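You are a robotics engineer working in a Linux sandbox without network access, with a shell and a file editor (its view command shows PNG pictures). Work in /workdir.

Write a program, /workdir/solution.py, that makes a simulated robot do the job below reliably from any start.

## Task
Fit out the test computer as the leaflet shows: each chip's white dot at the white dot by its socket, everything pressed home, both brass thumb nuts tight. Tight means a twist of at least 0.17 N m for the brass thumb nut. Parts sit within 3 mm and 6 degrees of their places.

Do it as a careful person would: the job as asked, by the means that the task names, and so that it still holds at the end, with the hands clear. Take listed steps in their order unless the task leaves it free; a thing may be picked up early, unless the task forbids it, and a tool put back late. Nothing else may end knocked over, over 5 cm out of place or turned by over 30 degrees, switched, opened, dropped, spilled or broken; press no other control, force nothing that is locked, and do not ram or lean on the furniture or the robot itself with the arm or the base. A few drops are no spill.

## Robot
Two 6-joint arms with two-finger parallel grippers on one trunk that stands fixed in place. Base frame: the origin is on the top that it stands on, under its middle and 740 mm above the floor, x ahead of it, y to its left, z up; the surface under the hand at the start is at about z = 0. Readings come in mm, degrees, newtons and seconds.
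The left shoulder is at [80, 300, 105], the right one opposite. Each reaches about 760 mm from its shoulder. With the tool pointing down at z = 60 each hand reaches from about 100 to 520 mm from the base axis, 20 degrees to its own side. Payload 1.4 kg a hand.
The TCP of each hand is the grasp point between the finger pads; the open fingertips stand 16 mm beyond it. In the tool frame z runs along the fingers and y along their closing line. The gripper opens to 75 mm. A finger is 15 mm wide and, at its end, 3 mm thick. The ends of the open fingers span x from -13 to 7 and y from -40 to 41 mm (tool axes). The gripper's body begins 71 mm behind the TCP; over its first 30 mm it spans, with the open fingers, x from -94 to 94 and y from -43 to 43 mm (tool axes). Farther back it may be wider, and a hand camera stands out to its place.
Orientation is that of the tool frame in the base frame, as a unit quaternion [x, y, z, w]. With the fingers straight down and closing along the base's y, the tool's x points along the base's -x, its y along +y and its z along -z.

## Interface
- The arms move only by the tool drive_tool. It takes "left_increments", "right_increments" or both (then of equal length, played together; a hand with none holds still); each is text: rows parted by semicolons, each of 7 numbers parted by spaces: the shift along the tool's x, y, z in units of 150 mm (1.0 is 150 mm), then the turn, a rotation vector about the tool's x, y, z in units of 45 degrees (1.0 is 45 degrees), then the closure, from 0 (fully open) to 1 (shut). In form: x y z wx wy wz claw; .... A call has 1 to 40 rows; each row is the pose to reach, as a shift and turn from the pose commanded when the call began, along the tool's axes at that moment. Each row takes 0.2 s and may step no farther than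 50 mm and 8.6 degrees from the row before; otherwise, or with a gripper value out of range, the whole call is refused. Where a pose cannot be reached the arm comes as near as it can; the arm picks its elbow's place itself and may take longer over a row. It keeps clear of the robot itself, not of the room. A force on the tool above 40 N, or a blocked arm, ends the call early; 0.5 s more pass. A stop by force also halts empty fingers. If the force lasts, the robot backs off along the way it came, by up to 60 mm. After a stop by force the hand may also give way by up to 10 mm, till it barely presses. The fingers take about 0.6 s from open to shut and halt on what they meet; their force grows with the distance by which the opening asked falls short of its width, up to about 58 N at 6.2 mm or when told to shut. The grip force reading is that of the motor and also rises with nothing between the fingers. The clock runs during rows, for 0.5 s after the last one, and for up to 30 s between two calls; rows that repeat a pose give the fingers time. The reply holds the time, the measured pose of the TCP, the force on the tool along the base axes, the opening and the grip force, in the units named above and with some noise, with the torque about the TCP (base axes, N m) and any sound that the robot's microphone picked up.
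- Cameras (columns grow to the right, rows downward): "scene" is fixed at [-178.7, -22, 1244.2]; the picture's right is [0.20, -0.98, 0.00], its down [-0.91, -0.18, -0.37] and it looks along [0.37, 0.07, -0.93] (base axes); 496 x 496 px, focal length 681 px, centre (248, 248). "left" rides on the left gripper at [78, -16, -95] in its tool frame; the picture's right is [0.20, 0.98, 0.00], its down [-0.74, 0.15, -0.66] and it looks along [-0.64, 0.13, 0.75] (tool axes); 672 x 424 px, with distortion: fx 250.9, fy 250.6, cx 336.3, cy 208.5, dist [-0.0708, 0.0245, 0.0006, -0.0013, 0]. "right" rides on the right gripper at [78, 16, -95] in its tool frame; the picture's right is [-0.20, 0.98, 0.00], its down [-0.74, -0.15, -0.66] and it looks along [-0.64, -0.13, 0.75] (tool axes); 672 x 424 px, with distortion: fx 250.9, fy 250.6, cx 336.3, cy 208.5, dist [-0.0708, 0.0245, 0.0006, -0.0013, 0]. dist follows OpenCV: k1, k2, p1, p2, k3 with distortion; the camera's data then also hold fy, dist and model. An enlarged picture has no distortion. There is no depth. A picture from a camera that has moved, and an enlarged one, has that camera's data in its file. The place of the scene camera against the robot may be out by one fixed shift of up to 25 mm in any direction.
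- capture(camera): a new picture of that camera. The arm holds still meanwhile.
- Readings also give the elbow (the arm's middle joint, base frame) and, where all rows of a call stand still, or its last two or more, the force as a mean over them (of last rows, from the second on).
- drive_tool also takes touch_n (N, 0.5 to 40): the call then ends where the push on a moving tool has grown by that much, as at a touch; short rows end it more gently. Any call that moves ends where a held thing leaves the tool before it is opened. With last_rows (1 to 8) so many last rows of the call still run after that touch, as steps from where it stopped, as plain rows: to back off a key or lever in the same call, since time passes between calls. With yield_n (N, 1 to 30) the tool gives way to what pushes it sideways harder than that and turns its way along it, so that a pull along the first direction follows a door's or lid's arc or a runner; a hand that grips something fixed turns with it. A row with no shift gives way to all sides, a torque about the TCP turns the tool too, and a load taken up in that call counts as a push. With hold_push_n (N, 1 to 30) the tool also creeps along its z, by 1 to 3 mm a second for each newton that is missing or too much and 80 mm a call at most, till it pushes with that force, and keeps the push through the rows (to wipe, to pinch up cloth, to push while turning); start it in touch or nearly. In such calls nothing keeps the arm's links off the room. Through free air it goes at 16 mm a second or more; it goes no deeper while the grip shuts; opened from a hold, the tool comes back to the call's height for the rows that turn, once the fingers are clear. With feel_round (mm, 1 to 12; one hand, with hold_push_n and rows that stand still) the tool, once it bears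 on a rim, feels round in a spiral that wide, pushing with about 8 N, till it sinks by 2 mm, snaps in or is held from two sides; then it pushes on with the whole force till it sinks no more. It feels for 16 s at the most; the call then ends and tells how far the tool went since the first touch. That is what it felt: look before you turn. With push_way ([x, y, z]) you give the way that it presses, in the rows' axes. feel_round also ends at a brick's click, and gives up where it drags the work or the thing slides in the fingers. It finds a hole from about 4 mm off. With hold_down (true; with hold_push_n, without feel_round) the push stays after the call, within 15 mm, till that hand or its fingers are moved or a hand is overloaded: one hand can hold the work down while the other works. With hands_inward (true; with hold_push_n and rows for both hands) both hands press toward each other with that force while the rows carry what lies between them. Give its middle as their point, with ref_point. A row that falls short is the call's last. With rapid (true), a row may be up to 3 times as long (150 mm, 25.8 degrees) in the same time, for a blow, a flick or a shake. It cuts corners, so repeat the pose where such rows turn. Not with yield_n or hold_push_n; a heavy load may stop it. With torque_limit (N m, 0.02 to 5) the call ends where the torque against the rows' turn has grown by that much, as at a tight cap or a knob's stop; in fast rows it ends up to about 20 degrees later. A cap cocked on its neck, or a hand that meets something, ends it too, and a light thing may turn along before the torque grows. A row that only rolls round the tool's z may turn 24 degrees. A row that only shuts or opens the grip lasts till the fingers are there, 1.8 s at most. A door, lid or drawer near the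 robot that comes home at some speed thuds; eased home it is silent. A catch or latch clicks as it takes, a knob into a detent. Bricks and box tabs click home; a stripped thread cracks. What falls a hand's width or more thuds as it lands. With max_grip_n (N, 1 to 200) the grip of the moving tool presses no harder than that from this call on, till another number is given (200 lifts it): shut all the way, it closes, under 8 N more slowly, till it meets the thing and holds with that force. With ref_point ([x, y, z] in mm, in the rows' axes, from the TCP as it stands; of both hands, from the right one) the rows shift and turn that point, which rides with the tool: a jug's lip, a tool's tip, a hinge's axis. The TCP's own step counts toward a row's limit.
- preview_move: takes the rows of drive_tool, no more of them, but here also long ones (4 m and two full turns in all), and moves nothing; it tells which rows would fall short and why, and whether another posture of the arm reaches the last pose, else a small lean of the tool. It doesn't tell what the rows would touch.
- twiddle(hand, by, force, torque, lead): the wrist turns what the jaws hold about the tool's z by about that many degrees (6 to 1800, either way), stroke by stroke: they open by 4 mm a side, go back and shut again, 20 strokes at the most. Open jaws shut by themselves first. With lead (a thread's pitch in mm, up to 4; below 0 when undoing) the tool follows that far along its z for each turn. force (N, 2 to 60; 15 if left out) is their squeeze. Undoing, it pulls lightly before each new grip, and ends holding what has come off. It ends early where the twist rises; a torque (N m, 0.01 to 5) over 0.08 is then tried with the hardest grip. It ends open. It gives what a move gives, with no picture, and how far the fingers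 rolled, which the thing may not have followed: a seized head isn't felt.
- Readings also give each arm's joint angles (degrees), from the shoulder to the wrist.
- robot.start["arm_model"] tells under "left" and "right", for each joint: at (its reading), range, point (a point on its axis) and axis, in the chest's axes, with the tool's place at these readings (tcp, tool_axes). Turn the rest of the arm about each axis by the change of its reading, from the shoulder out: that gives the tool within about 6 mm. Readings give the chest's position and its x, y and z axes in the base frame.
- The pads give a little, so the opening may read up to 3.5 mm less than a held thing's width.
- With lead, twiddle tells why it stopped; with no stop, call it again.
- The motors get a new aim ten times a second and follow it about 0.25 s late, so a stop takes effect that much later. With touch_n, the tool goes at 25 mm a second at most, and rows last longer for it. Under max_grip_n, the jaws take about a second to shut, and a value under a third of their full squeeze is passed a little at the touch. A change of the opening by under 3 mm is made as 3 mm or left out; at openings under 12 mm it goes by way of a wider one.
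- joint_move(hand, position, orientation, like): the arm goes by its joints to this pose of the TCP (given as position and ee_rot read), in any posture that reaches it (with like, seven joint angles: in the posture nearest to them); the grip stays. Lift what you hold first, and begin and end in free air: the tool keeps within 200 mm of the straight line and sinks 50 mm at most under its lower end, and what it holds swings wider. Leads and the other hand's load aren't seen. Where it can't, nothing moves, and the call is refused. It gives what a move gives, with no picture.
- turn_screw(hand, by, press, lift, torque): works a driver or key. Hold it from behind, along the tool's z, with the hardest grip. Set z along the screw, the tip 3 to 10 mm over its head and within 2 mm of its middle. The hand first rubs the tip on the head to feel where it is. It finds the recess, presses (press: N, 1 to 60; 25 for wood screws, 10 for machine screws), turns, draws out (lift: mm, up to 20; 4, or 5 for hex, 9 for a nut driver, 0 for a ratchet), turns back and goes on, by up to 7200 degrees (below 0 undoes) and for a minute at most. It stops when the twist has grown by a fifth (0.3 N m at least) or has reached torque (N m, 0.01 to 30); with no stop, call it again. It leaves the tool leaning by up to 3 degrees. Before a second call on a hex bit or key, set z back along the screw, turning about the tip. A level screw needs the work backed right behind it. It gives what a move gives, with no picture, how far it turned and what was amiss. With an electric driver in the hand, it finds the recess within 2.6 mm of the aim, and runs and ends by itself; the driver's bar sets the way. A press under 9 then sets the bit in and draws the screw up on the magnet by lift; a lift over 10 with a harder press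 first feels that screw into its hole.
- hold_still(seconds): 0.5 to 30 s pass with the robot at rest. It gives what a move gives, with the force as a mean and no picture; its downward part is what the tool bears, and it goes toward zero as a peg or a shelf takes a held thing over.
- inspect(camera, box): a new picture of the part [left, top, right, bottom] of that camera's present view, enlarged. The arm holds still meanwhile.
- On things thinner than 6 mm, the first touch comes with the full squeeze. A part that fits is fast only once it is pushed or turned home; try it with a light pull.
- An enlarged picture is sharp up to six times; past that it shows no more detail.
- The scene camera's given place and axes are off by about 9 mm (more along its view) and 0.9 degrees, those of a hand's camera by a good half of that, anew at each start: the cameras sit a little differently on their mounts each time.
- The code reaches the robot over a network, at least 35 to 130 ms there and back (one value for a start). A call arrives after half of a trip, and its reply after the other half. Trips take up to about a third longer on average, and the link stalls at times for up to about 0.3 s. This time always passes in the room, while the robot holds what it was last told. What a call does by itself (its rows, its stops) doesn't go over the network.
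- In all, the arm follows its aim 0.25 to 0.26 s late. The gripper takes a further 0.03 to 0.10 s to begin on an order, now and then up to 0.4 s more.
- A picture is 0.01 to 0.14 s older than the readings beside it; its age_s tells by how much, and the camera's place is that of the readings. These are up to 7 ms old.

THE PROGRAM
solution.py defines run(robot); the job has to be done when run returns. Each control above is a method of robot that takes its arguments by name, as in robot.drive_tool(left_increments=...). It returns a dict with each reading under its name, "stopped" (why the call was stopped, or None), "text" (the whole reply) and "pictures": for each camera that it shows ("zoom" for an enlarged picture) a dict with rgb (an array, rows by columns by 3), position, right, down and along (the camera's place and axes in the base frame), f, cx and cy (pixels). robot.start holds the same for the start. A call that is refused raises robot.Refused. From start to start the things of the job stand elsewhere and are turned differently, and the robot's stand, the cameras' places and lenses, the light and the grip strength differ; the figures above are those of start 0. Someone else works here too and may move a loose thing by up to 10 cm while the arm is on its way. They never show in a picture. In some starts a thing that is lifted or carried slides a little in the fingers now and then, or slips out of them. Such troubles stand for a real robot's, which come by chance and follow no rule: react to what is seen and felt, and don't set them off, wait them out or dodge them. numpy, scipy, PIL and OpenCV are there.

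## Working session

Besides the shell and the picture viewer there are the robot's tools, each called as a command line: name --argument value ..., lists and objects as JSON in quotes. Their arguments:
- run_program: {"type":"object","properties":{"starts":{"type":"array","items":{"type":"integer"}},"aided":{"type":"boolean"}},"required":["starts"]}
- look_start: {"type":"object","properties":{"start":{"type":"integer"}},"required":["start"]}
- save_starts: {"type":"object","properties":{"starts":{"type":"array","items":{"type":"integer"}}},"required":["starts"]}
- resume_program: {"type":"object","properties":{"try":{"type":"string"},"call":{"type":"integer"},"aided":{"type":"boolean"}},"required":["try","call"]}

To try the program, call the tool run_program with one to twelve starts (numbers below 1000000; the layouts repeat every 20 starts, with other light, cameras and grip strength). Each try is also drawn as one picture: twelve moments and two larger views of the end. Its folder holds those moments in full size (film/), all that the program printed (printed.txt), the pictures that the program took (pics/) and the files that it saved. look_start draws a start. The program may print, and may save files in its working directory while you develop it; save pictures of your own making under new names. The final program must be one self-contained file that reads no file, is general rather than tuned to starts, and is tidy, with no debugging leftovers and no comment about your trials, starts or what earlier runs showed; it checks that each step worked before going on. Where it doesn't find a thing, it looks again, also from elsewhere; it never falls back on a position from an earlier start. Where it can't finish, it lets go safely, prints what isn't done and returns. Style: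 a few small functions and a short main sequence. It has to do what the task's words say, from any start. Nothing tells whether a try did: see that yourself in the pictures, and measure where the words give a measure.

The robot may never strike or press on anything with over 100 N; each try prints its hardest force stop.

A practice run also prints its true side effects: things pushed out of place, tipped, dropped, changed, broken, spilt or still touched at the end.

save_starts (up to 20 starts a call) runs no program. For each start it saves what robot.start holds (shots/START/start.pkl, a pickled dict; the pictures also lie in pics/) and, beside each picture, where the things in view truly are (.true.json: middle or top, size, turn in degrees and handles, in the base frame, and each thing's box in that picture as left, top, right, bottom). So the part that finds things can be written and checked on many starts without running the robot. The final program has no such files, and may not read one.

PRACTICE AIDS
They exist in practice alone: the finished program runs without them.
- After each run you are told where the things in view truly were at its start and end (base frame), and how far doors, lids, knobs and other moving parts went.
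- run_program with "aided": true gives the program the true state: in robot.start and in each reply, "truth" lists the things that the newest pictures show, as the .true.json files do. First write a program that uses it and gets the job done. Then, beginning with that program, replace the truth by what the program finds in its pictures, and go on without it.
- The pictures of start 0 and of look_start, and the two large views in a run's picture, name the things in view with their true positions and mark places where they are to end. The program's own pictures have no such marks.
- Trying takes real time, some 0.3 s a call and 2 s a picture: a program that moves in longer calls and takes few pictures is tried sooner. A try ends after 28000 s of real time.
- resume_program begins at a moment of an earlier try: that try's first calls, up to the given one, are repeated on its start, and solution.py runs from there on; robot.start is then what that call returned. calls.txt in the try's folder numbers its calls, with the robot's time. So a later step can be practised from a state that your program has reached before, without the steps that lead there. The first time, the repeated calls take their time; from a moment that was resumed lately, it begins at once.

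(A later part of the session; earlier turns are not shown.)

```bash
cd /workdir && ls && wc -l src/*.py && cat src/a_geom.py src/b_models.py
```

```text
BF.pkl
FY.pkl
__pycache__
ba.py
ba_board.py
ba_finger.py
boards.pkl
cal6.pkl
chk.py
core.py
dev.py
diag.py
f1.txt
f2.txt
feas.py
kin.py
lab.py
mont.py
montage.py
o1.py
old
pics
runs
shots
solution.py
src
start0
t1.py
t10.py
t11.py
t12.py
t13.py
t14.py
t15.py
t16.py
t17.py
t18.py
t19.py
t2.py
t20.py
t21.py
t22.py
t23.py
t24.py
t25.py
t26.py
t27.py
t28.py
t29.py
t3.py
t30.py
t31.py
t32.py
t4.py
t5.py
t6.py
t7.py
t8.py
t9.py
truths.py
v
x_views.py
  118 src/a_geom.py
  137 src/b_models.py
  238 src/c_vision.py
  185 src/d_arm.py
  110 src/e_plan.py
  161 src/f_cell.py
  216 src/g_survey.py
  198 src/h_handle.py
  159 src/i_seat.py
   63 src/j_main.py
 1585 total
"""Fits out the test computer: chips, fuses, heat sink, memory, cards, clamp bar and thumb nuts.

Every thing is a small set of coloured convex solids. Poses are found by laying the edges of these
solids over a picture; the same fits calibrate the arms and steer each part into its seat.
Lengths are in mm; poses are 4 x 4 matrices in the base frame, with the table top at z = 0.
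"""
import contextlib
import functools
import itertools
from collections import Counter
from dataclasses import dataclass

import cv2
import numpy as np
from numpy.linalg import inv, norm
from scipy.optimize import least_squares
from scipy.spatial import ConvexHull
from scipy.spatial.transform import Rotation


# ---------------------------------------------------------------- poses

def pose(at=(0, 0, 0), turn=(0, 0, 0)):
    """The pose with this origin, turned by this rotation vector (degrees)."""
    matrix = np.eye(4)
    matrix[:3, :3] = cv2.Rodrigues(np.radians(np.array(turn, float)))[0]
    matrix[:3, 3] = at
    return matrix


def flat(x, y, z=0.0, yaw=0.0):
    return pose((x, y, z), (0, 0, yaw))


def turn_of(matrix):
    return Rotation.from_matrix(matrix[:3, :3]).as_rotvec(degrees=True)


def heading(vector):
    return np.degrees(np.arctan2(vector[1], vector[0]))


def carry(matrix, points):
    return np.asarray(points, float) @ matrix[:3, :3].T + matrix[:3, 3]


def between(a, b, share):
    step = inv(a) @ b
    return a @ pose(share * step[:3, 3], share * turn_of(step))


def raised(matrix, height):
    return flat(0, 0, height) @ matrix


def gap(a, b):
    """Shift and turn from pose a to pose b, along the base axes."""
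    return np.r_[b[:3, 3] - a[:3, 3], turn_of(b @ inv(a))]


def nudged(matrix, step):
    """The pose shifted and turned about its own origin, along the base axes."""
    moved = pose(turn=step[3:]) @ matrix
    moved[:3, 3] = matrix[:3, 3] + step[:3]
    return moved


# ---------------------------------------------------------------- shapes

def box(x, y, low, high, length, width, paint):
    return np.array([(x + i * length / 2, y + j * width / 2, z)
                     for i in (-1, 1) for j in (-1, 1) for z in (low, high)]), paint


def drum(x, y, low, high, across, paint, sides=16):
    angles = np.arange(sides) * 2 * np.pi / sides
    return np.array([(x + across / 2 * np.cos(a), y + across / 2 * np.sin(a), z)
                     for a in angles for z in (low, high)]), paint


class Shape:
    """Convex solids, held as their planes and as points along their edges."""

    def __init__(self, solids, spacing=1.0):
        self.corners = [corners for corners, _ in solids]
        self.paints = np.array([paint for _, paint in solids], float)
        self.bounds = np.array([(c.min(0), c.max(0)) for c in self.corners])
        self.planes, samples = [], []
        for index, corners in enumerate(self.corners):
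            hull = ConvexHull(corners)
            self.planes.append(np.unique(hull.equations.round(5), axis=0))
            for facet, side in np.argwhere(hull.neighbors > np.arange(len(hull.neighbors))[:, None]):
                one, other = hull.equations[[facet, hull.neighbors[facet, side]]]
                if one[:3] @ other[:3] < 0.9999:
                    a, b = corners[np.delete(hull.simplices[facet], side)]
                    count = int(norm(b - a) / spacing + 0.6)
                    samples += [np.r_[a + (b - a) * (k + 0.5) / count, (b - a) / norm(b - a), one, other, index]
                                for k in range(count)]
        samples = np.random.default_rng(0).permutation(samples)
        self.points, self.tangents, self.faces = samples[:, :3], samples[:, 3:6], samples[:, 6:14].reshape(-1, 2, 4)
        self.owner = samples[:, 14].astype(int)


def skin(solids, spacing):
    """Points all over these solids, about that far apart."""
    points = []
    for corners, _ in solids:
        for a, b, c in corners[ConvexHull(corners).simplices]:
            count = int(2 * max(norm(b - a), norm(c - a), norm(c - b)) / spacing) + 1
            points += [a + ((b - a) * i + (c - a) * j) / count for i in range(count + 1) for j in range(count + 1 - i)]
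    points = np.array(points)
    return points[np.unique(np.rint(points / spacing), axis=0, return_index=True)[1]]


@dataclass(eq=False)
class Thing:
    shape: Shape
    pose: np.ndarray


# A paint is red, green, blue and shine. Shiny faces may look light or dark; vague ones give no edges.
TABLE, GREEN, BLACK, WHITE = (200, 190, 160, 0), (45, 125, 80, 0), (50, 50, 52, 0), (230, 228, 220, 0)
GREY, SLATE, MAUVE, PLUM = (165, 168, 172, 0), (85, 92, 105, 0), (108, 102, 106, 0), (108, 68, 96, 0)
RED, YELLOW, BLUE, VIOLET = (180, 50, 45, 0), (205, 165, 45, 0), (54, 78, 145, 0), (145, 60, 165, 0)
BRASS, STEEL, VAGUE = (170, 125, 40, 1), (170, 170, 168, 1), (np.nan, np.nan, np.nan, 0)

PCB = 13.6
SOCKETS = [(-88, -38, 53), (-16, -38, 53), (46, -38, 38), (97, -38, 38), (-92, -78, 33)]
BOARD = Shape(
    [box(0, 0, 12, PCB, 246, 202, GREEN), box(0, 0, 0, 8, 254, 210, SLATE)]
    + [box(x, y, PCB, 18.7, length, 19.4, BLACK) for x, y, length in SOCKETS]
    + [drum(x - length / 2 - 3.8, y, PCB, PCB + 0.1, 5.2, WHITE) for x, y, length in SOCKETS]
    + [box(x, -76, PCB, 23, 22, 8, BLACK) for x in (-26, 16)]
    + [box(68, 14 + 24 * k, PCB, 21.5, 92.3, 7.6, WHITE) for k in range(4)]
    + [box(-55, 20 + 26 * k, PCB, 25.4, 78, 9, BLACK) for k in range(3)]
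    + [box(-8, 20 + 26 * k, PCB, PCB + 0.1, 10, 8, colour) for k, colour in enumerate((BLUE, YELLOW, RED))]
    + [box(x, y, PCB, 16, 19, 6, BLACK) for x, y in
       ((-100, -12), (-18, -14), (14, -14), (52, -14), (92, -14), (56, -66), (56, -80))]
    + [drum(x, y, PCB, 25, 8, BLUE) for x, y in ((88, -68), (102, -68), (95, -82))]
    + [drum(-55, y, PCB, 86, 10, (120, 115, 35, 1), 6) for y in (-3, 95)]
    + [drum(-55, y, 86, 101, 5.8, STEEL) for y in (-3, 95)], 1.2)

WALL, LEAFLET, NEIGHBOUR = -420, 203, 385
ROOM = Shape([box(WALL - 200, 0, -1, 900, 400, 1600, WHITE), box(NEIGHBOUR + 300, 30, 0, 55, 600, 400, WHITE)]
             + [box(0, LEAFLET + 200 + 10 * k, 0, 19 * (k + 1), 440, 400, WHITE) for k in range(15)], 100)
STANDS = Shape([drum(0, 0, 0, 90, 96, BLACK), drum(0, 0, 0, 900, 56, BLACK)] + [box(58, y, 0, 3, 72, 200, BLACK) for y in (-300, 300)]
               + [drum(60, y, 0, 140, 84, BLACK) for y in (-300, 300)], 100)

# Cuts through a finger, from its tip up: z, front and back x, inner y, outer y at the front and at the back.
FINGER_CUTS = [(16, 7, -5.1, 0, 2.9, 2.3), (-10.6, 6.8, -28.4, 0.8, 7.7, 2.3),
               (-49.9, 6.8, -63.9, 3.3, 24, 24), (-60, 5.1, -97, 4.7, 24.1, 24.1)]


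def finger(side):
    cuts = [[(front, side * inner, z), (back, side * inner, z), (front, side * thick, z), (back, side * thin, z)]
            for z, front, back, inner, thick, thin in FINGER_CUTS]
    return [(np.array(low + high), BLACK) for low, high in zip(cuts, cuts[1:])]


PALM = [box(-42, 0, -100, -66, 106, 92, VAGUE)]
WRIST = [drum(-44, 0, -170, -100, 60, BLACK, 8), box(40, 0, -126, -112, 110, 44, BLACK), box(86, 0, -127, -94, 32, 56, BLACK)]
FINGERS = {side: Shape(finger(side)) for side in (-1, 1)}
PALM_SHAPE = Shape([box(-42, 0, -100, -57, 112, 140, VAGUE)], 20)
CLUTTER = Shape([box(0, -60, 0, 28, 800, 520, GREY), box(255, 30, 0, 78, 210, 260, GREY)], 100)

TRAY = Shape([box(0, 4, 0, 6, 123, 201, GREY)] + [box(0, -71 + 45 * k, 6, 14, 120, 12.4, BLACK) for k in range(3)]
             + [box(x, 63, 6, 13, 22, 7, GREY) for x in (-28, 28)], 1.5)
RACK = Shape([box(0, 0, 0, 6, 124, 223, GREY)] + [box(0, -95 + 28 * k, 6, 15, 96, 8, GREY) for k in range(4)]
             + [box(0, 25 + 34 * k, 6, 21, 108, 10, GREY) for k in range(3)], 1.5)


@dataclass(eq=False)
class Kind:
    """A kind of part, standing on z = 0; it is gripped across y."""
    name: str
    solids: list
    bite: float             # height of the fingertips when it is gripped
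    depth: float = 0.0      # how far it sinks into its seat
    offsets: tuple = (0,)   # where along x it may be gripped
    turns: tuple = (0,)     # the ways round it may go
    push: float = 0.0       # the force that takes it home

    def __post_init__(self):
        self.shape, self.skin = Shape(self.solids, 0.7), skin(self.solids, 2.5)
        self.height = self.shape.bounds[:, 1, 2].max()
        gripped = self.shape.bounds[self.shape.bounds[:, 1, 2] > self.bite, :, :2].reshape(-1, 2)
        (self.length, self.width), self.middle = np.ptp(gripped, axis=0), (gripped.min(0) + gripped.max(0)) / 2


def chip(name, length, top, paint, *marks):
    solids = [box(0, 0, 2.5, top, length, 13.7, paint), drum(3.4 - length / 2, 0, top, top + 0.05, 5.2, WHITE), *marks]
    pins = [box(0, y, 0, 6, length - 1.5, 1, VAGUE) for y in (-7.4, 7.4)]
    return Kind(name, solids + pins, 3.8, 2.5, (0, -length / 5, length / 5), push=18)


def card(name, paint):
    chips = [box(x, -2.1, z - 4.4, z + 4.4, length, 2.6, VAGUE)
             for x, z, length in ((-26, 39, 34), (21, 39, 19), (-30, 23, 19), (-2, 23, 19), (28, 23, 24))]
    solids = [box(0, 0, 7.2, 68, 100, 1.6, paint), box(0, 0, 0, 7.2, 68, 1.6, VAGUE)]
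    return Kind(name, solids + chips, 50, 7.2, (0, -15, 15, -30, 30), push=26)


def rounded(length, width, radius, height, paint):
    corners = [drum(i * (length / 2 - radius), j * (width / 2 - radius), 0, height, 2 * radius, paint)[0] for i in (-1, 1) for j in (-1, 1)]
    return np.concatenate(corners), paint


PROCESSOR, VIDEO = chip("processor", 50.6, 7.6, BLACK), chip("video chip", 50.6, 7.6, PLUM)
ROM = chip("ROM", 35.3, 7.6, MAUVE, drum(-4.1, 0, 7.6, 7.65, 7.5, (165, 180, 190, 0)))
CLOCK = chip("clock chip", 30.2, 12.6, BLUE)
CHIPS = PROCESSOR, VIDEO, ROM, CLOCK
FUSE = Kind("fuse", [box(0, 0, 6.4, 16.7, 4.1, 18, VIOLET), box(0, 0, 16.7, 18.7, 5.1, 19.1, VIOLET)]
            + [box(0, y, 0, 6.4, 0.7, 5.4, STEEL) for y in (-4.9, 4.9)], 15, 6.4, turns=(0, 180), push=20)
FUSE_HEAD = flat(0, 0, 17.7)
LIE = pose((0, 0, 2.55), (0, -87.2, 0)) @ inv(FUSE_HEAD)
LYING_FUSE = Kind("fuse", [(carry(LIE, corners), paint) for corners, paint in FUSE.solids], 0.3)
SINK = Kind("heat sink", [box(0, 0, 3.7, 4.9, 53.7, 19, STEEL), box(0, 0, 0, 3.7, 53.8, 19.1, VAGUE)]
            + [box(0, 3.52 * (k - 2.5), 4.9, 12.9, 53.7, 1.4, STEEL) for k in range(6)], 3, 1.6, (0, -10, 10), (0, 180), 18)
MEMORY = Kind("memory module", [box(0, 0, 5.2, 24.5, 89, 1.3, GREEN), box(0, 0, 0, 5.2, 74, 1.3, VAGUE)]
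              + [box(10.64 * (k - 3.5), -1.9, 9.4, 22.4, 7.5, 2.5, BLACK) for k in range(8)], 11, 5.2, (0, -15, 15), push=22)
CARDS = card("red card", RED), card("yellow card", YELLOW), card("blue card", BLUE)
BAR = Kind("clamp bar", [rounded(118, 18, 4, 7.8, BLACK)] + [drum(x, 0, 7.8, 7.85, 7, (90, 85, 70, 1)) for x in (-49, 49)],
           1.5, 15, (0, -15, 15), (0, 180))
NUT = Kind("thumb nut", [drum(0, 0, 4.7, 13, 22, BRASS, 24), drum(0, 0, 0, 4.7, 11.4, BRASS), drum(0, 0, 13, 13.05, 6.4, (60, 45, 20, 1))],
           4.5, 7, turns=tuple(range(0, 360, 20)))

# What goes where on the board, in the leaflet's order.
SEATS = ([(kind, flat(x, y, 16.2)) for kind, (x, y, _) in zip((PROCESSOR, VIDEO, ROM, ROM, CLOCK), SOCKETS)]
         + [(FUSE, flat(x, -76, 16.3, 90)) for x in (-26, 16)] + [(SINK, flat(-16, -38, 22.3))]
         + [(MEMORY, flat(68, 14 + 24 * k, 16.3)) for k in (3, 2, 1, 0)]
         + [(kind, flat(-55, 72 - 26 * k, 18.2)) for k, kind in enumerate(CARDS)]
         + [(BAR, flat(-55, 46, 86.4, 90))] + [(NUT, flat(-55, y, 94.2)) for y in (95, -3)])

# Where parts may stand in the holders.
STRIPS = [flat(x, -71 + 45 * k, 11.5, turn) for k in range(3) for x in (-36, -12, 12, 36) for turn in (0, 180)]
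MEMORY_SLOTS = [pose((0, -95 + 28 * k, 7.5), (2, 0, 0)) for k in range(4)]
CARD_SLOTS = [pose((0, 25 + 34 * k, 7.5), (1.5, 0, 0)) for k in range(3)]
STOCK = {TRAY: list(itertools.product(CHIPS, STRIPS)),
         RACK: [*itertools.product([MEMORY], MEMORY_SLOTS), *itertools.product(CARDS, CARD_SLOTS)]}
PLAY = {TRAY: (5, 0.5, 0.1, 0.2, 0.2, 1), RACK: (0.7, 0.3, 0.1, 1, 0.1, 0.3)}
COVER = {TRAY: Shape([box(x, y, 14, 19, length, 16, VAGUE) for x, y, length in ((-40, -71, 36), (33, -71, 50), (-34, -26, 36), (34, -26, 30), (-8, 19, 50))], 20),
         RACK: Shape([(carry(slot, kind.shape.corners[0]), VAGUE) for kind, slot in STOCK[RACK]], 20)}


@dataclass(eq=False)
class Part:
    kind: Kind
    pose: np.ndarray
    holder: Thing = None            # tray or rack, or the board once it is seated
    seen_from: np.ndarray = None    # the camera's place, as long as it has been seen from there only
    in_hand: np.ndarray = None

    @property
    def shape(self):
        return self.kind.shape
```

```bash
cd /workdir && cat src/c_vision.py
```

```text
# ---------------------------------------------------------------- seeing

DARK = 20.0


class Picture:
    """A picture without distortion, with the pose of its camera (x right, y down, z along the view)."""

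    def __init__(self, data, tint=1.0):
        self.rgb, self.f = data["rgb"], data["f"]
        self.centre = np.array([data["cx"], data["cy"]]) - 0.5
        self.size = np.array(self.rgb.shape[1::-1])
        self.pose = pose(data["position"])
        self.pose[:3, :3] = Rotation.from_matrix(np.array([data["right"], data["down"], data["along"]]).T).as_matrix()
        self.given = self.pose
        self.log = np.log(cv2.GaussianBlur((self.rgb / tint).astype(np.float32), (0, 0), 0.8) + DARK)

    def pixels(self, points):
        local = carry(inv(self.pose), points)
        return self.f * local[..., :2] / np.maximum(local[..., 2:], 1) + self.centre

    def rays(self, pixels):
        return np.c_[(pixels - self.centre) / self.f, np.ones(len(pixels))] @ self.pose[:3, :3].T

    def holds(self, pixels, margin=3):
        return np.all((pixels > margin) & (pixels < self.size - margin), axis=-1)

    def sample(self, pixels):
        return cv2.remap(self.log, pixels.astype(np.float32), None, cv2.INTER_LINEAR, borderMode=cv2.BORDER_REPLICATE)

    def frame(self, points):
        """A box of the picture's own proportions round these points, which shows up to 4.5 pixels a millimetre."""
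        pixels = np.clip(self.pixels(points), 0, self.size)
        least = max(self.f / norm(np.mean(points, 0) - self.pose[:3, 3]) / 4.5, 1 / 6)
        span = self.size * min(max(*(np.ptp(pixels, axis=0) + 16) / self.size, least), 1)
        corner = np.clip((pixels.min(0) + pixels.max(0) - span) / 2, 0, self.size - span)
        return [int(value) for value in (*corner, *(corner + span))]


def cast(picture, pixels, things):
    """Depth, expected colour and shine, and number of the thing that shows at each pixel (-1 for the table)."""
    rays, eye = picture.rays(pixels), picture.pose[:3, 3]
    depth, paint, seen = np.full(len(rays), 1e4), np.tile(np.array(TABLE, float), (len(rays), 1)), np.full(len(rays), -1)
    for number, thing in enumerate(things):
        shape, local, origin = thing.shape, rays @ thing.pose[:3, :3], carry(inv(thing.pose), eye)
        middles, radii = shape.bounds.mean(1) - origin, norm(np.ptp(shape.bounds, axis=1), axis=1) / 2
        near = (middles @ local.T) ** 2 >= np.outer((middles ** 2).sum(1) - radii ** 2, (local ** 2).sum(1))
        for index in np.flatnonzero(near.any(1)):
            rows, planes = np.flatnonzero(near[index]), shape.planes[index]
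            slope = local[rows] @ planes[:, :3].T + 1e-12
            reach = -(planes[:, :3] @ origin + planes[:, 3]) / slope
            enter = np.where(slope < 0, reach, -np.inf)
            first, face = enter.max(1), enter.argmax(1)
            hit = (first > 0) & (first < np.where(slope > 0, reach, np.inf).min(1)) & (first < depth[rows])
            depth[rows[hit]], seen[rows[hit]], paint[rows[hit]] = first[hit], number, shape.paints[index]
            paint[rows[hit], :3] *= 0.55 + 0.45 * np.clip(planes[face[hit], :3] @ thing.pose[2, :3], 0, 1)[:, None]
    return depth, paint, seen


@dataclass
class Edges:
    """Edge points that ought to show: place, direction, the log colours on their two sides, whether they shine,
    and their worth, which is greater where few others run the same way."""
    points: np.ndarray
    tangents: np.ndarray
    before: np.ndarray
    after: np.ndarray
    shiny: np.ndarray
    source: np.ndarray
    worth: np.ndarray


def across(picture, points, tangents):
    pixels = picture.pixels(points)
    along = picture.pixels(points + 0.1 * tangents) - pixels
    return pixels, along[:, ::-1] * [1, -1] / (norm(along, axis=1, keepdims=True) + 1e-9)


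def visible_edges(picture, things, others, most=500):
    points, tangents, source = [], [], []
    for number, thing in enumerate(things):
        shape, eye = thing.shape, carry(inv(thing.pose), picture.pose[:3, 3])
        placed = carry(thing.pose, shape.points)
        rows = np.flatnonzero(((shape.faces @ np.r_[eye, 1]).max(1) > 0) & picture.holds(picture.pixels(placed), 6))
        points.append(placed[rows])
        tangents.append(shape.tangents[rows] @ thing.pose[:3, :3].T)
        source.append(np.c_[np.full(len(rows), number), rows])
    keep = slice(None, None, sum(map(len, points)) // (3 * most) + 1)
    points, tangents, source = (np.concatenate(part)[keep] for part in (points, tangents, source))
    pixels, normals = across(picture, points, tangents)
    depth, paint, _ = cast(picture, np.concatenate([pixels + k * normals for k in (-2.5, -0.3, 0.3, 2.5)]), things + others)
    depth, colour, shiny = depth.reshape(4, -1), np.log(paint[:, :3] + DARK).reshape(4, -1, 3), paint[:, 3].reshape(4, -1).any(0)
    own = carry(inv(picture.pose), points)[:, 2]
    clean = (norm(colour[0] - colour[1], axis=1) < 0.25) & (norm(colour[2] - colour[3], axis=1) < 0.25)
    stands_out = norm(colour[2] - colour[1], axis=1) > np.where(shiny, 0.1, 0.4)
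    shown = (depth[1:3].min(0) > own * (1 - 2 / picture.f) - 0.3) & clean & stands_out
    worth = ((normals[shown] @ normals[shown].T) ** 8).sum(1) ** -0.5
    return Edges(points[shown], tangents[shown], colour[1, shown], colour[2, shown], shiny[shown], source[shown],
                 worth * len(worth) / max(worth.sum(), 1e-9))


def hue(log_colour):
    return log_colour - log_colour.mean(-1, keepdims=True)


def edge_evidence(picture, edges, points, tangents, reach):
    """For each edge point: how well each step across it, out to reach pixels, looks like that edge."""
    pixels, normals = across(picture, points, tangents)
    strip = picture.sample(pixels[:, None] + normals[:, None] * np.arange(-reach - 3, reach + 4)[:, None])
    step = (edges.after - edges.before).astype(np.float32)
    size, plain, hues = norm(step, axis=1, keepdims=True), np.exp(strip), hue(strip)
    slope, jump = (np.where(edges.shiny[:, None], norm(change, axis=2), np.einsum("nsc,nc->ns", change, step / size))
                   for change in (plain[:, 3:-1] - plain[:, 1:-3], strip[:, 5:-1] - strip[:, 1:-5]))
    wrong = (((hues[:, :-6] - hue(edges.before)[:, None]) ** 2).sum(2) + ((hues[:, 6:] - hue(edges.after)[:, None]) ** 2).sum(2))
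    left, middle, right = slope[:, :-2], slope[:, 1:-1], slope[:, 2:]
    peak = (middle > left) & (middle >= right) & (middle > 0)
    offset = np.arange(-reach, reach + 1) + (left - right) / np.minimum(2 * (left - 2 * middle + right), -1e-6)
    strength = np.clip(jump / np.clip(0.5 * size, 0.25, 0.5), 0, 1) ** 2 * np.exp(-wrong / 0.3) * peak
    return pixels, normals, np.where(peak, offset, 0), strength


def best_shift(picture, edges, reach):
    """The shift in the picture, within reach pixels, at which the most edges are met."""
    _, normals, _, strength = edge_evidence(picture, edges, edges.points, edges.tangents, int(1.5 * reach) + 2)
    strength = cv2.dilate(strength.astype(np.float32), np.ones((1, 3 + 2 * (reach // 12)), np.uint8))
    steps = np.linspace(-reach, reach, min(2 * reach + 1, 25))
    shifts = np.array(list(itertools.product(steps, steps)))
    columns = np.rint(normals @ shifts.T).astype(int) + strength.shape[1] // 2
    votes = edges.worth @ np.take_along_axis(strength, columns, 1) * (1 - 0.1 * norm(shifts, axis=1) / reach)
    return shifts[votes.argmax()]


@dataclass
class Fit:
    """A motion, the share of the edges that are then met, their number, and the motion's inverse covariance."""
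    motion: np.ndarray
    score: float = 0.0
    count: int = 0
    weight: np.ndarray = None


def refine(picture, things, others, doubt, frame, step):
    """One descent of fit, from this step on."""
    prior, reach = np.diag(1 / doubt ** 2), 40
    for stage, span in enumerate((40, 12, 16, 10, 7, 5, 4, 3, 3, 2, 2)):
        if stage and span > reach:
            continue
        motion = frame @ pose(step[:3], step[3:]) @ inv(frame)
        if stage in (0, 1, 7):
            edges, base = visible_edges(picture, [Thing(t.shape, motion @ t.pose) for t in things], others), inv(motion)
            if len(edges.points) < 12:
                return Fit(np.eye(4))
        points, tangents = carry(motion @ base, edges.points), edges.tangents @ (motion @ base)[:3, :3].T
        normals, local = across(picture, points, tangents)[1], carry(inv(picture.pose), points)
        pull = np.c_[normals, -(normals * local[:, :2]).sum(1) / local[:, 2]] * picture.f / local[:, 2:]
        pull = pull @ picture.pose[:3, :3].T @ frame[:3, :3]
        slopes = np.c_[pull, np.radians(np.cross(carry(inv(frame), points) - step[:3], pull))]
        if stage == 0:
            reach = int(np.clip(2.5 * np.percentile(norm(slopes * doubt, axis=1), 80), 4, 40))
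        if stage < 2:
            span = min(span, reach)
            offset, strength = normals @ best_shift(picture, edges, span), np.ones(len(points))
        else:
            _, _, offset, strength = edge_evidence(picture, edges, points, tangents, span)
            choice = (strength * np.exp(-0.5 * (offset / (0.7 * span)) ** 2)).argmax(1)[:, None]
            offset, strength = (np.take_along_axis(a, choice, 1)[:, 0] for a in (offset, strength))
        change = np.zeros(6)
        for _ in range(4):
            miss = offset - slopes @ change
            trust = edges.worth * strength / (1 + (miss / (0.3 * span)) ** 2) ** (1 if span > 3 else 2) * min(1, 60 / len(miss)) / (0.25 * span) ** 2
            weight = slopes.T @ (slopes * trust[:, None])
            change = np.linalg.solve(weight + prior, slopes.T @ (offset * trust) - prior @ step)
        step = step + change
    score = np.mean(edges.worth * (strength > 0.2) * (abs(miss) < 1.4)) - 0.002 * step @ prior @ step
    return Fit(frame @ pose(step[:3], step[3:]) @ inv(frame), score, len(miss), weight)


def fit(picture, things, others, doubt, frame=None, tries=1, enough=0.75):
    """The motion that lays things, as one body, over the picture; others may hide them or show behind them.

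    doubt holds how far they may be off, in mm and degrees along the axes of frame (the first one's pose).
    """
    frame, doubt, best = things[0].pose if frame is None else frame, np.array(doubt, float), Fit(np.eye(4))
    for kick in np.random.default_rng(0).normal(size=(tries, 6)) * (np.arange(tries) > 0)[:, None]:
        best = max(best, refine(picture, things, others, doubt, frame, kick * doubt), key=lambda found: found.score)
        if best.score > enough:
            break
    return best


def likeness(log_colours, paint, spread=0.25):
    """From 0 to 1: how well these colours can be that paint, in light or shade."""
    difference = log_colours - np.log(np.array(paint[:3], np.float32) + DARK)
    return np.exp(-0.5 * ((hue(difference) ** 2).sum(-1) / spread ** 2 + (difference.mean(-1) / (0.7 + paint[3])) ** 2))


def right_colour(picture, part, others):
    """Whether the top of a part's body shows, and looks more like its own paint than like that of a similar part."""
    low, high = part.shape.bounds[0]
    spots = low + (high - low) * np.random.default_rng(0).uniform((0.1, 0.1, 0.7), (0.9, 0.9, 1), (150, 3))
    pixels = picture.pixels(carry(part.pose, spots))
    shown = (cast(picture, pixels, [part] + others)[2] == 0) & picture.holds(pixels)
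    if shown.mean() < 0.6:
        return False
    similar = [part.kind] + [kind for family in (CHIPS, CARDS) if part.kind in family for kind in family]
    paints = np.log(np.array([kind.shape.paints[0, :3] for kind in similar]) + DARK)
    misses = norm(hue(np.median(picture.sample(pixels[None, shown])[0], axis=0) - paints), axis=1)
    return misses[0] < misses.min() + 0.04


def spot(picture, shape, around, span, step, turn=90):
    """Likely places of a shape, best first, within span and turn of a pose: where a patch of the size
    and colour of its first solid stands out from what lies on its four sides."""
    (low, high), grid = shape.bounds[0], np.arange(-span, span, step)
    size = np.rint((high - low)[:2] / step / 2).astype(int) * 2 + 1
    rim = max(size.min() // 8 * 2 + 1, 3)
    lattice = np.stack([*np.meshgrid(grid, grid), np.full((len(grid),) * 2, min(high[2] + 5, shape.bounds[..., 2].max()))], -1)
    pixels = picture.pixels(carry(around, lattice))
    colours = picture.sample(pixels)
    like = likeness(colours, shape.paints[0])
    like = np.where(picture.holds(pixels, 1), like / (like + 3 * likeness(colours, TABLE, 0.07) + 0.3), 0.3).astype(np.float32)
    yaws, scores = np.arange(-turn, turn, np.clip(240 / size.max(), 4, 20)), []
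    for yaw in yaws:
        swivel = cv2.getRotationMatrix2D((span / step,) * 2, yaw, 1)
        turned, sides = cv2.warpAffine(like, swivel, like.shape), []
        for axis, patch in ((1, (rim, size[1])), (0, (size[0], rim))):
            beside, reach = cv2.blur(turned, patch), (size[1 - axis] + rim) // 2 + 1
            sides += [np.roll(beside, k, axis) for k in (-reach, reach)]
        score = cv2.blur(turned, size) - 0.3 * np.max(sides, 0) - 0.7 * np.mean(sides, 0)
        scores.append(cv2.warpAffine(score, swivel, like.shape, flags=cv2.WARP_INVERSE_MAP | cv2.INTER_LINEAR))
    best = np.max(scores, 0)
    while best.max() > 0:
        peak = np.unravel_index(best.argmax(), best.shape)
        yaw = yaws[np.argmax([score[peak] for score in scores])]
        yield best[peak], around @ flat(*lattice[peak][:2], 0, yaw) @ flat(*-(low + high)[:2] / 2)
        best[norm(lattice - lattice[peak], axis=2) < 0.7 * step * np.sqrt(size.prod())] = 0
```

```bash
cd /workdir && cat src/d_arm.py src/e_plan.py
```

```text
# ---------------------------------------------------------------- the arms

class Trouble(Exception):
    """A step did not work."""


class Lost(Trouble):
    """A thing is not where it was thought to be."""

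    def __init__(self, thing):
        super().__init__(f"the {thing.kind.name if isinstance(thing, Part) else 'board, tray or rack'} is not where it was")
        self.thing = thing


SHOULDER, UPPER_ARM, FOREARM, ELBOW_BEND, WRIST_DROP, HAND = (20, 105), 264.0, 252.3, 13.72, 73.9, (44.05, 0, 166.1)
JOINTS = [0, 1, 3, 4, 5, 6]
OPENING = 75.0
FRICTION = np.array([0.17, 0.3, 0.15, 0.15, 0.3, 0.2])
STIFFNESS = np.array([85, 85, 85, 10, 10, 10]) * 1e3


def reachable(joints):
    if np.isnan(joints).any():
        raise Trouble("a place is out of reach")
    return joints


class Arm:
    """An arm with its hand camera. Poses that go in and out are true ones, as far as it is calibrated."""

    def __init__(self, robot, side):
        self.robot, self.side = robot, side
        model = robot.start["arm_model"][side]
        self.foot = complex(*model["point"][0][:2])
        self.limits = np.array(model["range"])[JOINTS]
        self.offsets, self.camera_error, self.calibrated = np.zeros(6), np.eye(4), False
        self.opening, self.held, self.lag, self.tint, self.drift = OPENING, None, np.zeros(6), 1.0, np.eye(4)
        self.read(robot.start)
        self.told = self.forward(self.joints)
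        self.lens = Picture(robot.start["pictures"][side])
        self.nominal_mount = inv(self.told) @ self.lens.pose

    def links(self, joints):
        """Elbow, wrist, centre of the hand's joints and the motor beside it, for each set of joint angles."""
        swing, upper, fore, pitch = np.radians(np.moveaxis(joints, -1, 0)[:4])
        spans = [UPPER_ARM * np.exp(1j * upper), FOREARM * np.exp(1j * (upper + fore - np.radians(ELBOW_BEND))),
                 WRIST_DROP * np.exp(1j * (upper + fore + pitch)), -45j * np.exp(1j * (upper + fore + pitch))]
        plane = SHOULDER[1] + 1j * SHOULDER[0] + np.cumsum(spans, 0)
        ground = self.foot + plane.imag * np.exp(-1j * swing)
        return np.stack([ground.real, ground.imag, plane.real], -1)

    def forward(self, joints):
        q = np.reshape(joints, (-1, 6))
        turn = (Rotation.from_euler("ZY", np.c_[-q[:, 0], q[:, 1:4].sum(1)], degrees=True)
                * Rotation.from_euler("XZ", np.c_[90 - q[:, 4], -q[:, 5]], degrees=True))
        tools = np.tile(np.eye(4), (len(q), 1, 1))
        tools[:, :3, :3], tools[:, :3, 3] = turn.as_matrix(), self.links(q)[2] + turn.apply(HAND)
        return tools.reshape(np.shape(joints)[:-1] + (4, 4))

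    def inverse(self, tools):
        """Joint angles for each tool pose; NaN where it is too far away."""
        t = np.reshape(tools, (-1, 4, 4))
        centre = t[:, :3, 3] - t[:, :3, :3] @ HAND
        ground = centre[:, 0] + 1j * centre[:, 1] - self.foot
        turn = Rotation.from_rotvec(np.outer(-np.angle(ground), (0, 0, 1))) * Rotation.from_matrix(t[:, :3, :3])
        pitch, yaw, roll = turn.as_euler("YXZ").T
        pitch %= 2 * np.pi
        span = centre[:, 2] - SHOULDER[1] + 1j * (abs(ground) - SHOULDER[0]) - WRIST_DROP * np.exp(1j * pitch)
        with np.errstate(invalid="ignore"):
            bend = np.arccos((abs(span) ** 2 - UPPER_ARM ** 2 - FOREARM ** 2) / (2 * UPPER_ARM * FOREARM))
            upper = np.angle(span / (UPPER_ARM + FOREARM * np.exp(1j * bend)))
        q = np.degrees([-np.angle(ground), upper, bend, pitch - upper - bend, -yaw, -roll]).T
        return (q + (0, 0, ELBOW_BEND, -ELBOW_BEND, 90, 0)).reshape(np.shape(tools)[:-2] + (6,))

    def slack(self, joints):
        """Degrees left to the nearest limit, for true joint angles."""
        read = joints - self.offsets
        left = np.minimum(read - self.limits[:, 0], self.limits[:, 1] - read).min(-1)
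        return np.nan_to_num(np.minimum(left, joints[..., 2] - 2 * ELBOW_BEND), nan=-90)

    @property
    def tool(self):
        return self.drift @ self.forward(self.joints + self.offsets)

    def aim(self, tool):
        """What the motors read when the tool truly has this pose, near the present one."""
        return reachable(self.inverse(inv(self.drift) @ tool)) - self.offsets

    @property
    def mount(self):
        return self.nominal_mount @ self.camera_error

    def read(self, reply):
        tool = pose(reply[f"{self.side}_position"], Rotation.from_quat(reply[f"{self.side}_ee_rot"]).as_rotvec(degrees=True))
        self.joints, self.width = self.inverse(tool), reply[f"{self.side}_grip_width"]
        self.force, self.reply = np.array(reply[f"{self.side}_force"]), reply

    def drive(self, path, **options):
        """Plays a path of joint angles, as the motors read them. Tells whether it ran to its end."""
        tools = self.forward(np.array(path))
        for first in range(0, len(tools), 40):
            steps = inv(self.told) @ tools[first:first + 40]
            rows = [np.r_[step[:3, 3] / 150, turn_of(step) / 45, 1 - self.opening / OPENING] for step in steps]
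            text = ";".join(" ".join(f"{value:.5f}" for value in row) for row in rows)
            self.read(self.robot.drive_tool(**{f"{self.side}_increments": text}, **options))
            self.told = self.told @ steps[-1]
            if self.reply["stopped"] or "out of reach" in self.reply["text"]:
                self.told = self.forward(self.joints)
                return False
        return True

    def sweep(self, stops, stride=35.0):
        """Rows that go by the joints from the present command through these stops, with a pause at each."""
        path = [self.inverse(self.told)]
        for stop in stops:
            for count in itertools.count(1):
                rows = np.linspace(path[-1], stop, count + 1)
                tools = self.forward(rows)
                turns = Rotation.from_matrix((inv(tools[:-1]) @ tools[1:])[:, :3, :3]).magnitude()
                if norm(np.diff(tools[:, :3, 3], axis=0), axis=1).max() < stride and np.degrees(turns.max()) < 7.5:
                    break
            path += [*rows[1:], stop]
        return path[1:]

    def slide(self, shift, stride=4.0, **options):
        """Moves the command in a straight line by this shift."""
        count = int(norm(shift) / stride) + 1
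        line = [pose(np.multiply(shift, k / count)) @ self.told for k in [*range(1, count + 1), count]]
        return self.drive(reachable(self.inverse(line)), **options)

    def follow(self, tools, **options):
        """Goes through these poses, which lie near the present one and near each other."""
        stops = self.aim(np.array(tools)) + self.lag
        return self.drive(self.sweep(stops[:1], 4) + [*stops[1:], stops[-1]], **options)

    def strain(self, force, point):
        """By how much each joint has to be told beyond its place to exert this force at this point of the tool."""
        places = self.forward(self.joints + self.offsets + np.r_[np.zeros((1, 6)), 1e-3 * np.eye(6)]) @ np.r_[point, 1]
        return np.degrees(np.degrees((places[1:, :3] - places[0, :3]) / 1e-3) @ force / STIFFNESS)

    def press(self, force, point):
        """Pushes straight down at this point of the tool, and eases off again."""
        rest = self.inverse(self.told)
        self.drive(self.sweep([rest + self.strain((0, 0, -force), point)], 4))
        self.drive(self.sweep([rest], 10))

    def grip(self, opening, force=200):
        self.opening = float(np.clip(opening, 0, OPENING))
        self.drive([self.inverse(self.told)] * 6, max_grip_n=force)

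    def settle(self, tool, points=((0, 0, 16),), within=0.6, tries=5, rise=4):
        """Comes down onto a pose, again and again till these points of the tool are within so much of their places.

        Each joint always arrives from the same side, so that its friction can be made up for."""
        goal = self.aim(tool)
        lifted = self.aim(raised(tool, rise)) - goal
        side = np.where(abs(lifted) > 0.05, np.sign(lifted), 1)
        run_up = side * np.maximum(abs(lifted), 2 * FRICTION + 0.2)
        for attempt in range(tries):
            aim = goal + self.lag - side * FRICTION
            if not self.drive(self.sweep([aim + run_up]) + [aim + run_up * share for share in (0.6, 0.3, 0.1, 0, 0)]):
                raise Trouble("the hand met something")
            self.lag = np.clip(self.lag + 0.6 * (goal - self.joints), -1.5, 1.5)
            miss = carry(self.tool, points) - carry(tool, points)
            if norm(miss * (1, 1, 0.6), axis=1).max() < within * (1 + 0.1 * attempt):
                return

    def look(self, points):
        """An enlarged picture of these points."""
        self.lens.pose = self.tool @ self.mount
        return self.true_view(self.robot.inspect(camera=self.side, box=self.lens.frame(points))["pictures"]["zoom"])

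    def true_view(self, data):
        picture = Picture(data, self.tint)
        picture.pose = self.tool @ inv(self.forward(self.joints)) @ picture.given @ self.camera_error
        return picture

    def fingers(self, tool):
        return [Thing(FINGERS[side], tool @ flat(0, side * max(0.495 * self.width - 0.08, 0))) for side in (-1, 1)]

    def hand(self, picture):
        tool = picture.pose @ inv(self.mount)
        return self.fingers(tool) + [Thing(PALM_SHAPE, tool)]


# ---------------------------------------------------------------- keeping clear

MARGINS = np.array([1, 4, 12, 42])
MAP_CORNER, MAP_SIZE = np.array([-300, -700]), (1100, 1700)
TUCKED = (-20, 85, 70)
PARKED = np.array([0, *TUCKED, 90, 0.0])
TIP_SKIN = {side: skin(finger(side)[:1], 2) for side in (-1, 1)}
FINGER_SKIN = {side: skin(finger(side)[1:], 7) for side in (-1, 1)}
BODY_SKIN = skin(PALM + WRIST, 8)


class Relief:
    """The height of whatever stands on the table, widened by each of the margins."""

    def __init__(self, things):
        solids = [carry(thing.pose, corners) for thing in things for corners in thing.shape.corners]
        heights = np.zeros(MAP_SIZE, np.float32)
        for corners in sorted(solids, key=lambda corners: corners[:, 2].max()):
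            outline = cv2.convexHull(np.rint(16 * (corners[:, :2] - MAP_CORNER)[:, ::-1]).astype(np.int32))
            cv2.fillConvexPoly(heights, outline, corners[:, 2].max(), shift=4)
        self.maps = np.array([cv2.dilate(heights, np.ones((2 * m - 1,) * 2, np.uint8)) + m - 1 for m in MARGINS])

    def intrusion(self, points, level):
        """How deep the deepest of each set of points lies within the margin of that level."""
        x, y = np.moveaxis(np.clip(np.rint(points[..., :2] - MAP_CORNER).astype(int), 0, np.subtract(MAP_SIZE, 1)), -1, 0)
        return np.maximum(self.maps[level, x, y] - points[..., 2], 0).max(-1)


def distance(points, a, b):
    """From the nearest of each set of points to the line from a to b."""
    share = np.clip(((points - a) * (b - a)).sum(-1) / ((b - a) ** 2).sum(-1), 0, 1)
    return norm(points - a - share[..., None] * (b - a), axis=-1).min(-1)


def intrusion(arm, joints, relief, opening, load=None, wide=False):
    """For each set of true joint angles: how deep hand, load or arm reach into the relief, or into the room
    that is kept round this arm's base and round the other arm, which is parked."""
    tools, (elbow, wrist, centre, motor) = arm.forward(joints), arm.links(joints)
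    tips, rest = (np.concatenate([part[side] + (0, side * opening / 2, 0) for side in (-1, 1)]) for part in (TIP_SKIN, FINGER_SKIN))
    fine = tips if load is None else np.r_[tips, load]
    depth = 0
    for points, level in ((fine, 0), (np.r_[rest, BODY_SKIN], 1)):
        placed = points @ tools[:, :3, :3].transpose(0, 2, 1) + tools[:, None, :3, 3]
        depth = np.maximum(depth, relief.intrusion(placed, np.where(wide, 2, level)[..., None]))
    hand, bones = placed[:, ::3], np.stack([*np.linspace(elbow, wrist, 5), centre, motor], 1)
    foot, hip = np.array([(arm.foot.real, arm.foot.imag, z) for z in (0, SHOULDER[1])])
    depths = [depth, relief.intrusion(bones, 3), 78 - distance(hand, foot, hip), 50 - distance(hand, hip, elbow[:, None])]
    other = np.array([foot, hip, *arm.links(PARKED)[:3], *carry(arm.forward(PARKED), [(40, 0, -100), (0, 0, 0)])]) * (1, -1, 1)
    for a, b in zip(other, other[1:]):
        depths += [78 - distance(hand[:, ::4], a, b), 120 - distance(bones, a, b)]
    return np.max(depths, 0)


def above(arm, joints, height):
    """The posture that lifts the tool by this height, as nearly as the joints allow."""
    higher = arm.inverse(raised(arm.forward(joints), height))
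    if np.isnan(higher).any():
        higher = joints - (0, height / 8, 0, 0, 0, 0)
    return np.clip(higher, arm.limits[:, 0] + arm.offsets + 2, arm.limits[:, 1] + arm.offsets - 2)


def detours(arm, joints):
    """Ways out from a posture, each a list of stops: straight up, then folded back, swung aside or tucked in high."""
    ways = []
    for higher in [joints] + [above(arm, joints, height) for height in (25, 60, 110)]:
        ways += [[higher], [higher, higher - (0, 12, 0, 0, 0, 0)], [higher, np.r_[joints[0], TUCKED, joints[4:]]]]
    aside = [[higher, higher + (swing, 0, 0, 0, 0, 0), np.r_[joints[0] + swing, TUCKED, joints[4:]]] for swing in (-25, 25)]
    return ways + aside + [[higher, np.r_[joints[0], TUCKED, 90, 0]]]


def route(arm, goal, relief, load=None):
    """Stops, as true joint angles, on a clear way to the goal."""
    start = arm.joints + arm.offsets
    ends = arm.forward(np.array([start, goal]))[:, :3, 3]

    @functools.cache
    def fault(a, b):
        joints = np.linspace(a, b, int(abs(np.subtract(b, a) * (1, 1, 1, 0.6, 0.5, 0.4)).max() / 1.5) + 2)
        away = norm(arm.forward(joints)[:, None, :3, 3] - ends, axis=2).min(1)
        return np.minimum(intrusion(arm, joints, relief, max(arm.width, arm.opening), load, away > 45), 4)[away > 6].sum()

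    ways = [[start, *out, *back[::-1], goal] for out in detours(arm, start) for back in detours(arm, goal)]
    least, best = 8 + 8 * min(intrusion(arm, start[None], relief, arm.width, load, True)[0], 4), None
    for way in sorted(ways, key=lambda way: abs(np.diff(way, axis=0))[:, :4].max(1).sum()):
        legs = [(tuple(a), tuple(b)) for a, b in zip(way, way[1:]) if abs(b - a).max() > 1e-6]
        if all(total < least for total in itertools.accumulate(fault(*leg) for leg in legs)):
            least, best = sum(fault(*leg) for leg in legs), [np.array(b) for _, b in legs]
            if least == 0:
                break
    if best is None:
        raise Trouble("there is no clear way")
    return best or [goal]


def viewpoints(arm, target, distances, relief):
    """True joint angles from which the camera sees the target above the fingers, and how steeply it then looks."""
    sight = arm.mount[:3, :3] @ (0, -0.25, 1)
    sight /= norm(sight)
    tools, steepness = [], []
    for bearing, dip, bank, distance in itertools.product(range(0, 360, 20), (40, 55, 70, 85), (-20, 0, 20), distances):
        tool = flat(0, 0, 0, bearing) @ pose(turn=(bank, 0, 0)) @ pose(turn=(0, 180 + dip - 63, 0))
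        tool[:3, 3] = target - tool[:3, :3] @ (arm.mount[:3, 3] + distance * sight)
        tools.append(tool)
        steepness.append(-tool[2, :3] @ sight)
    joints = arm.inverse(np.array(tools))
    rows = np.flatnonzero(arm.slack(joints) > 4)
    rows = rows[intrusion(arm, joints[rows], relief, OPENING, wide=True) == 0] if len(rows) else rows
    return joints[rows], np.array(steepness)[rows]
```

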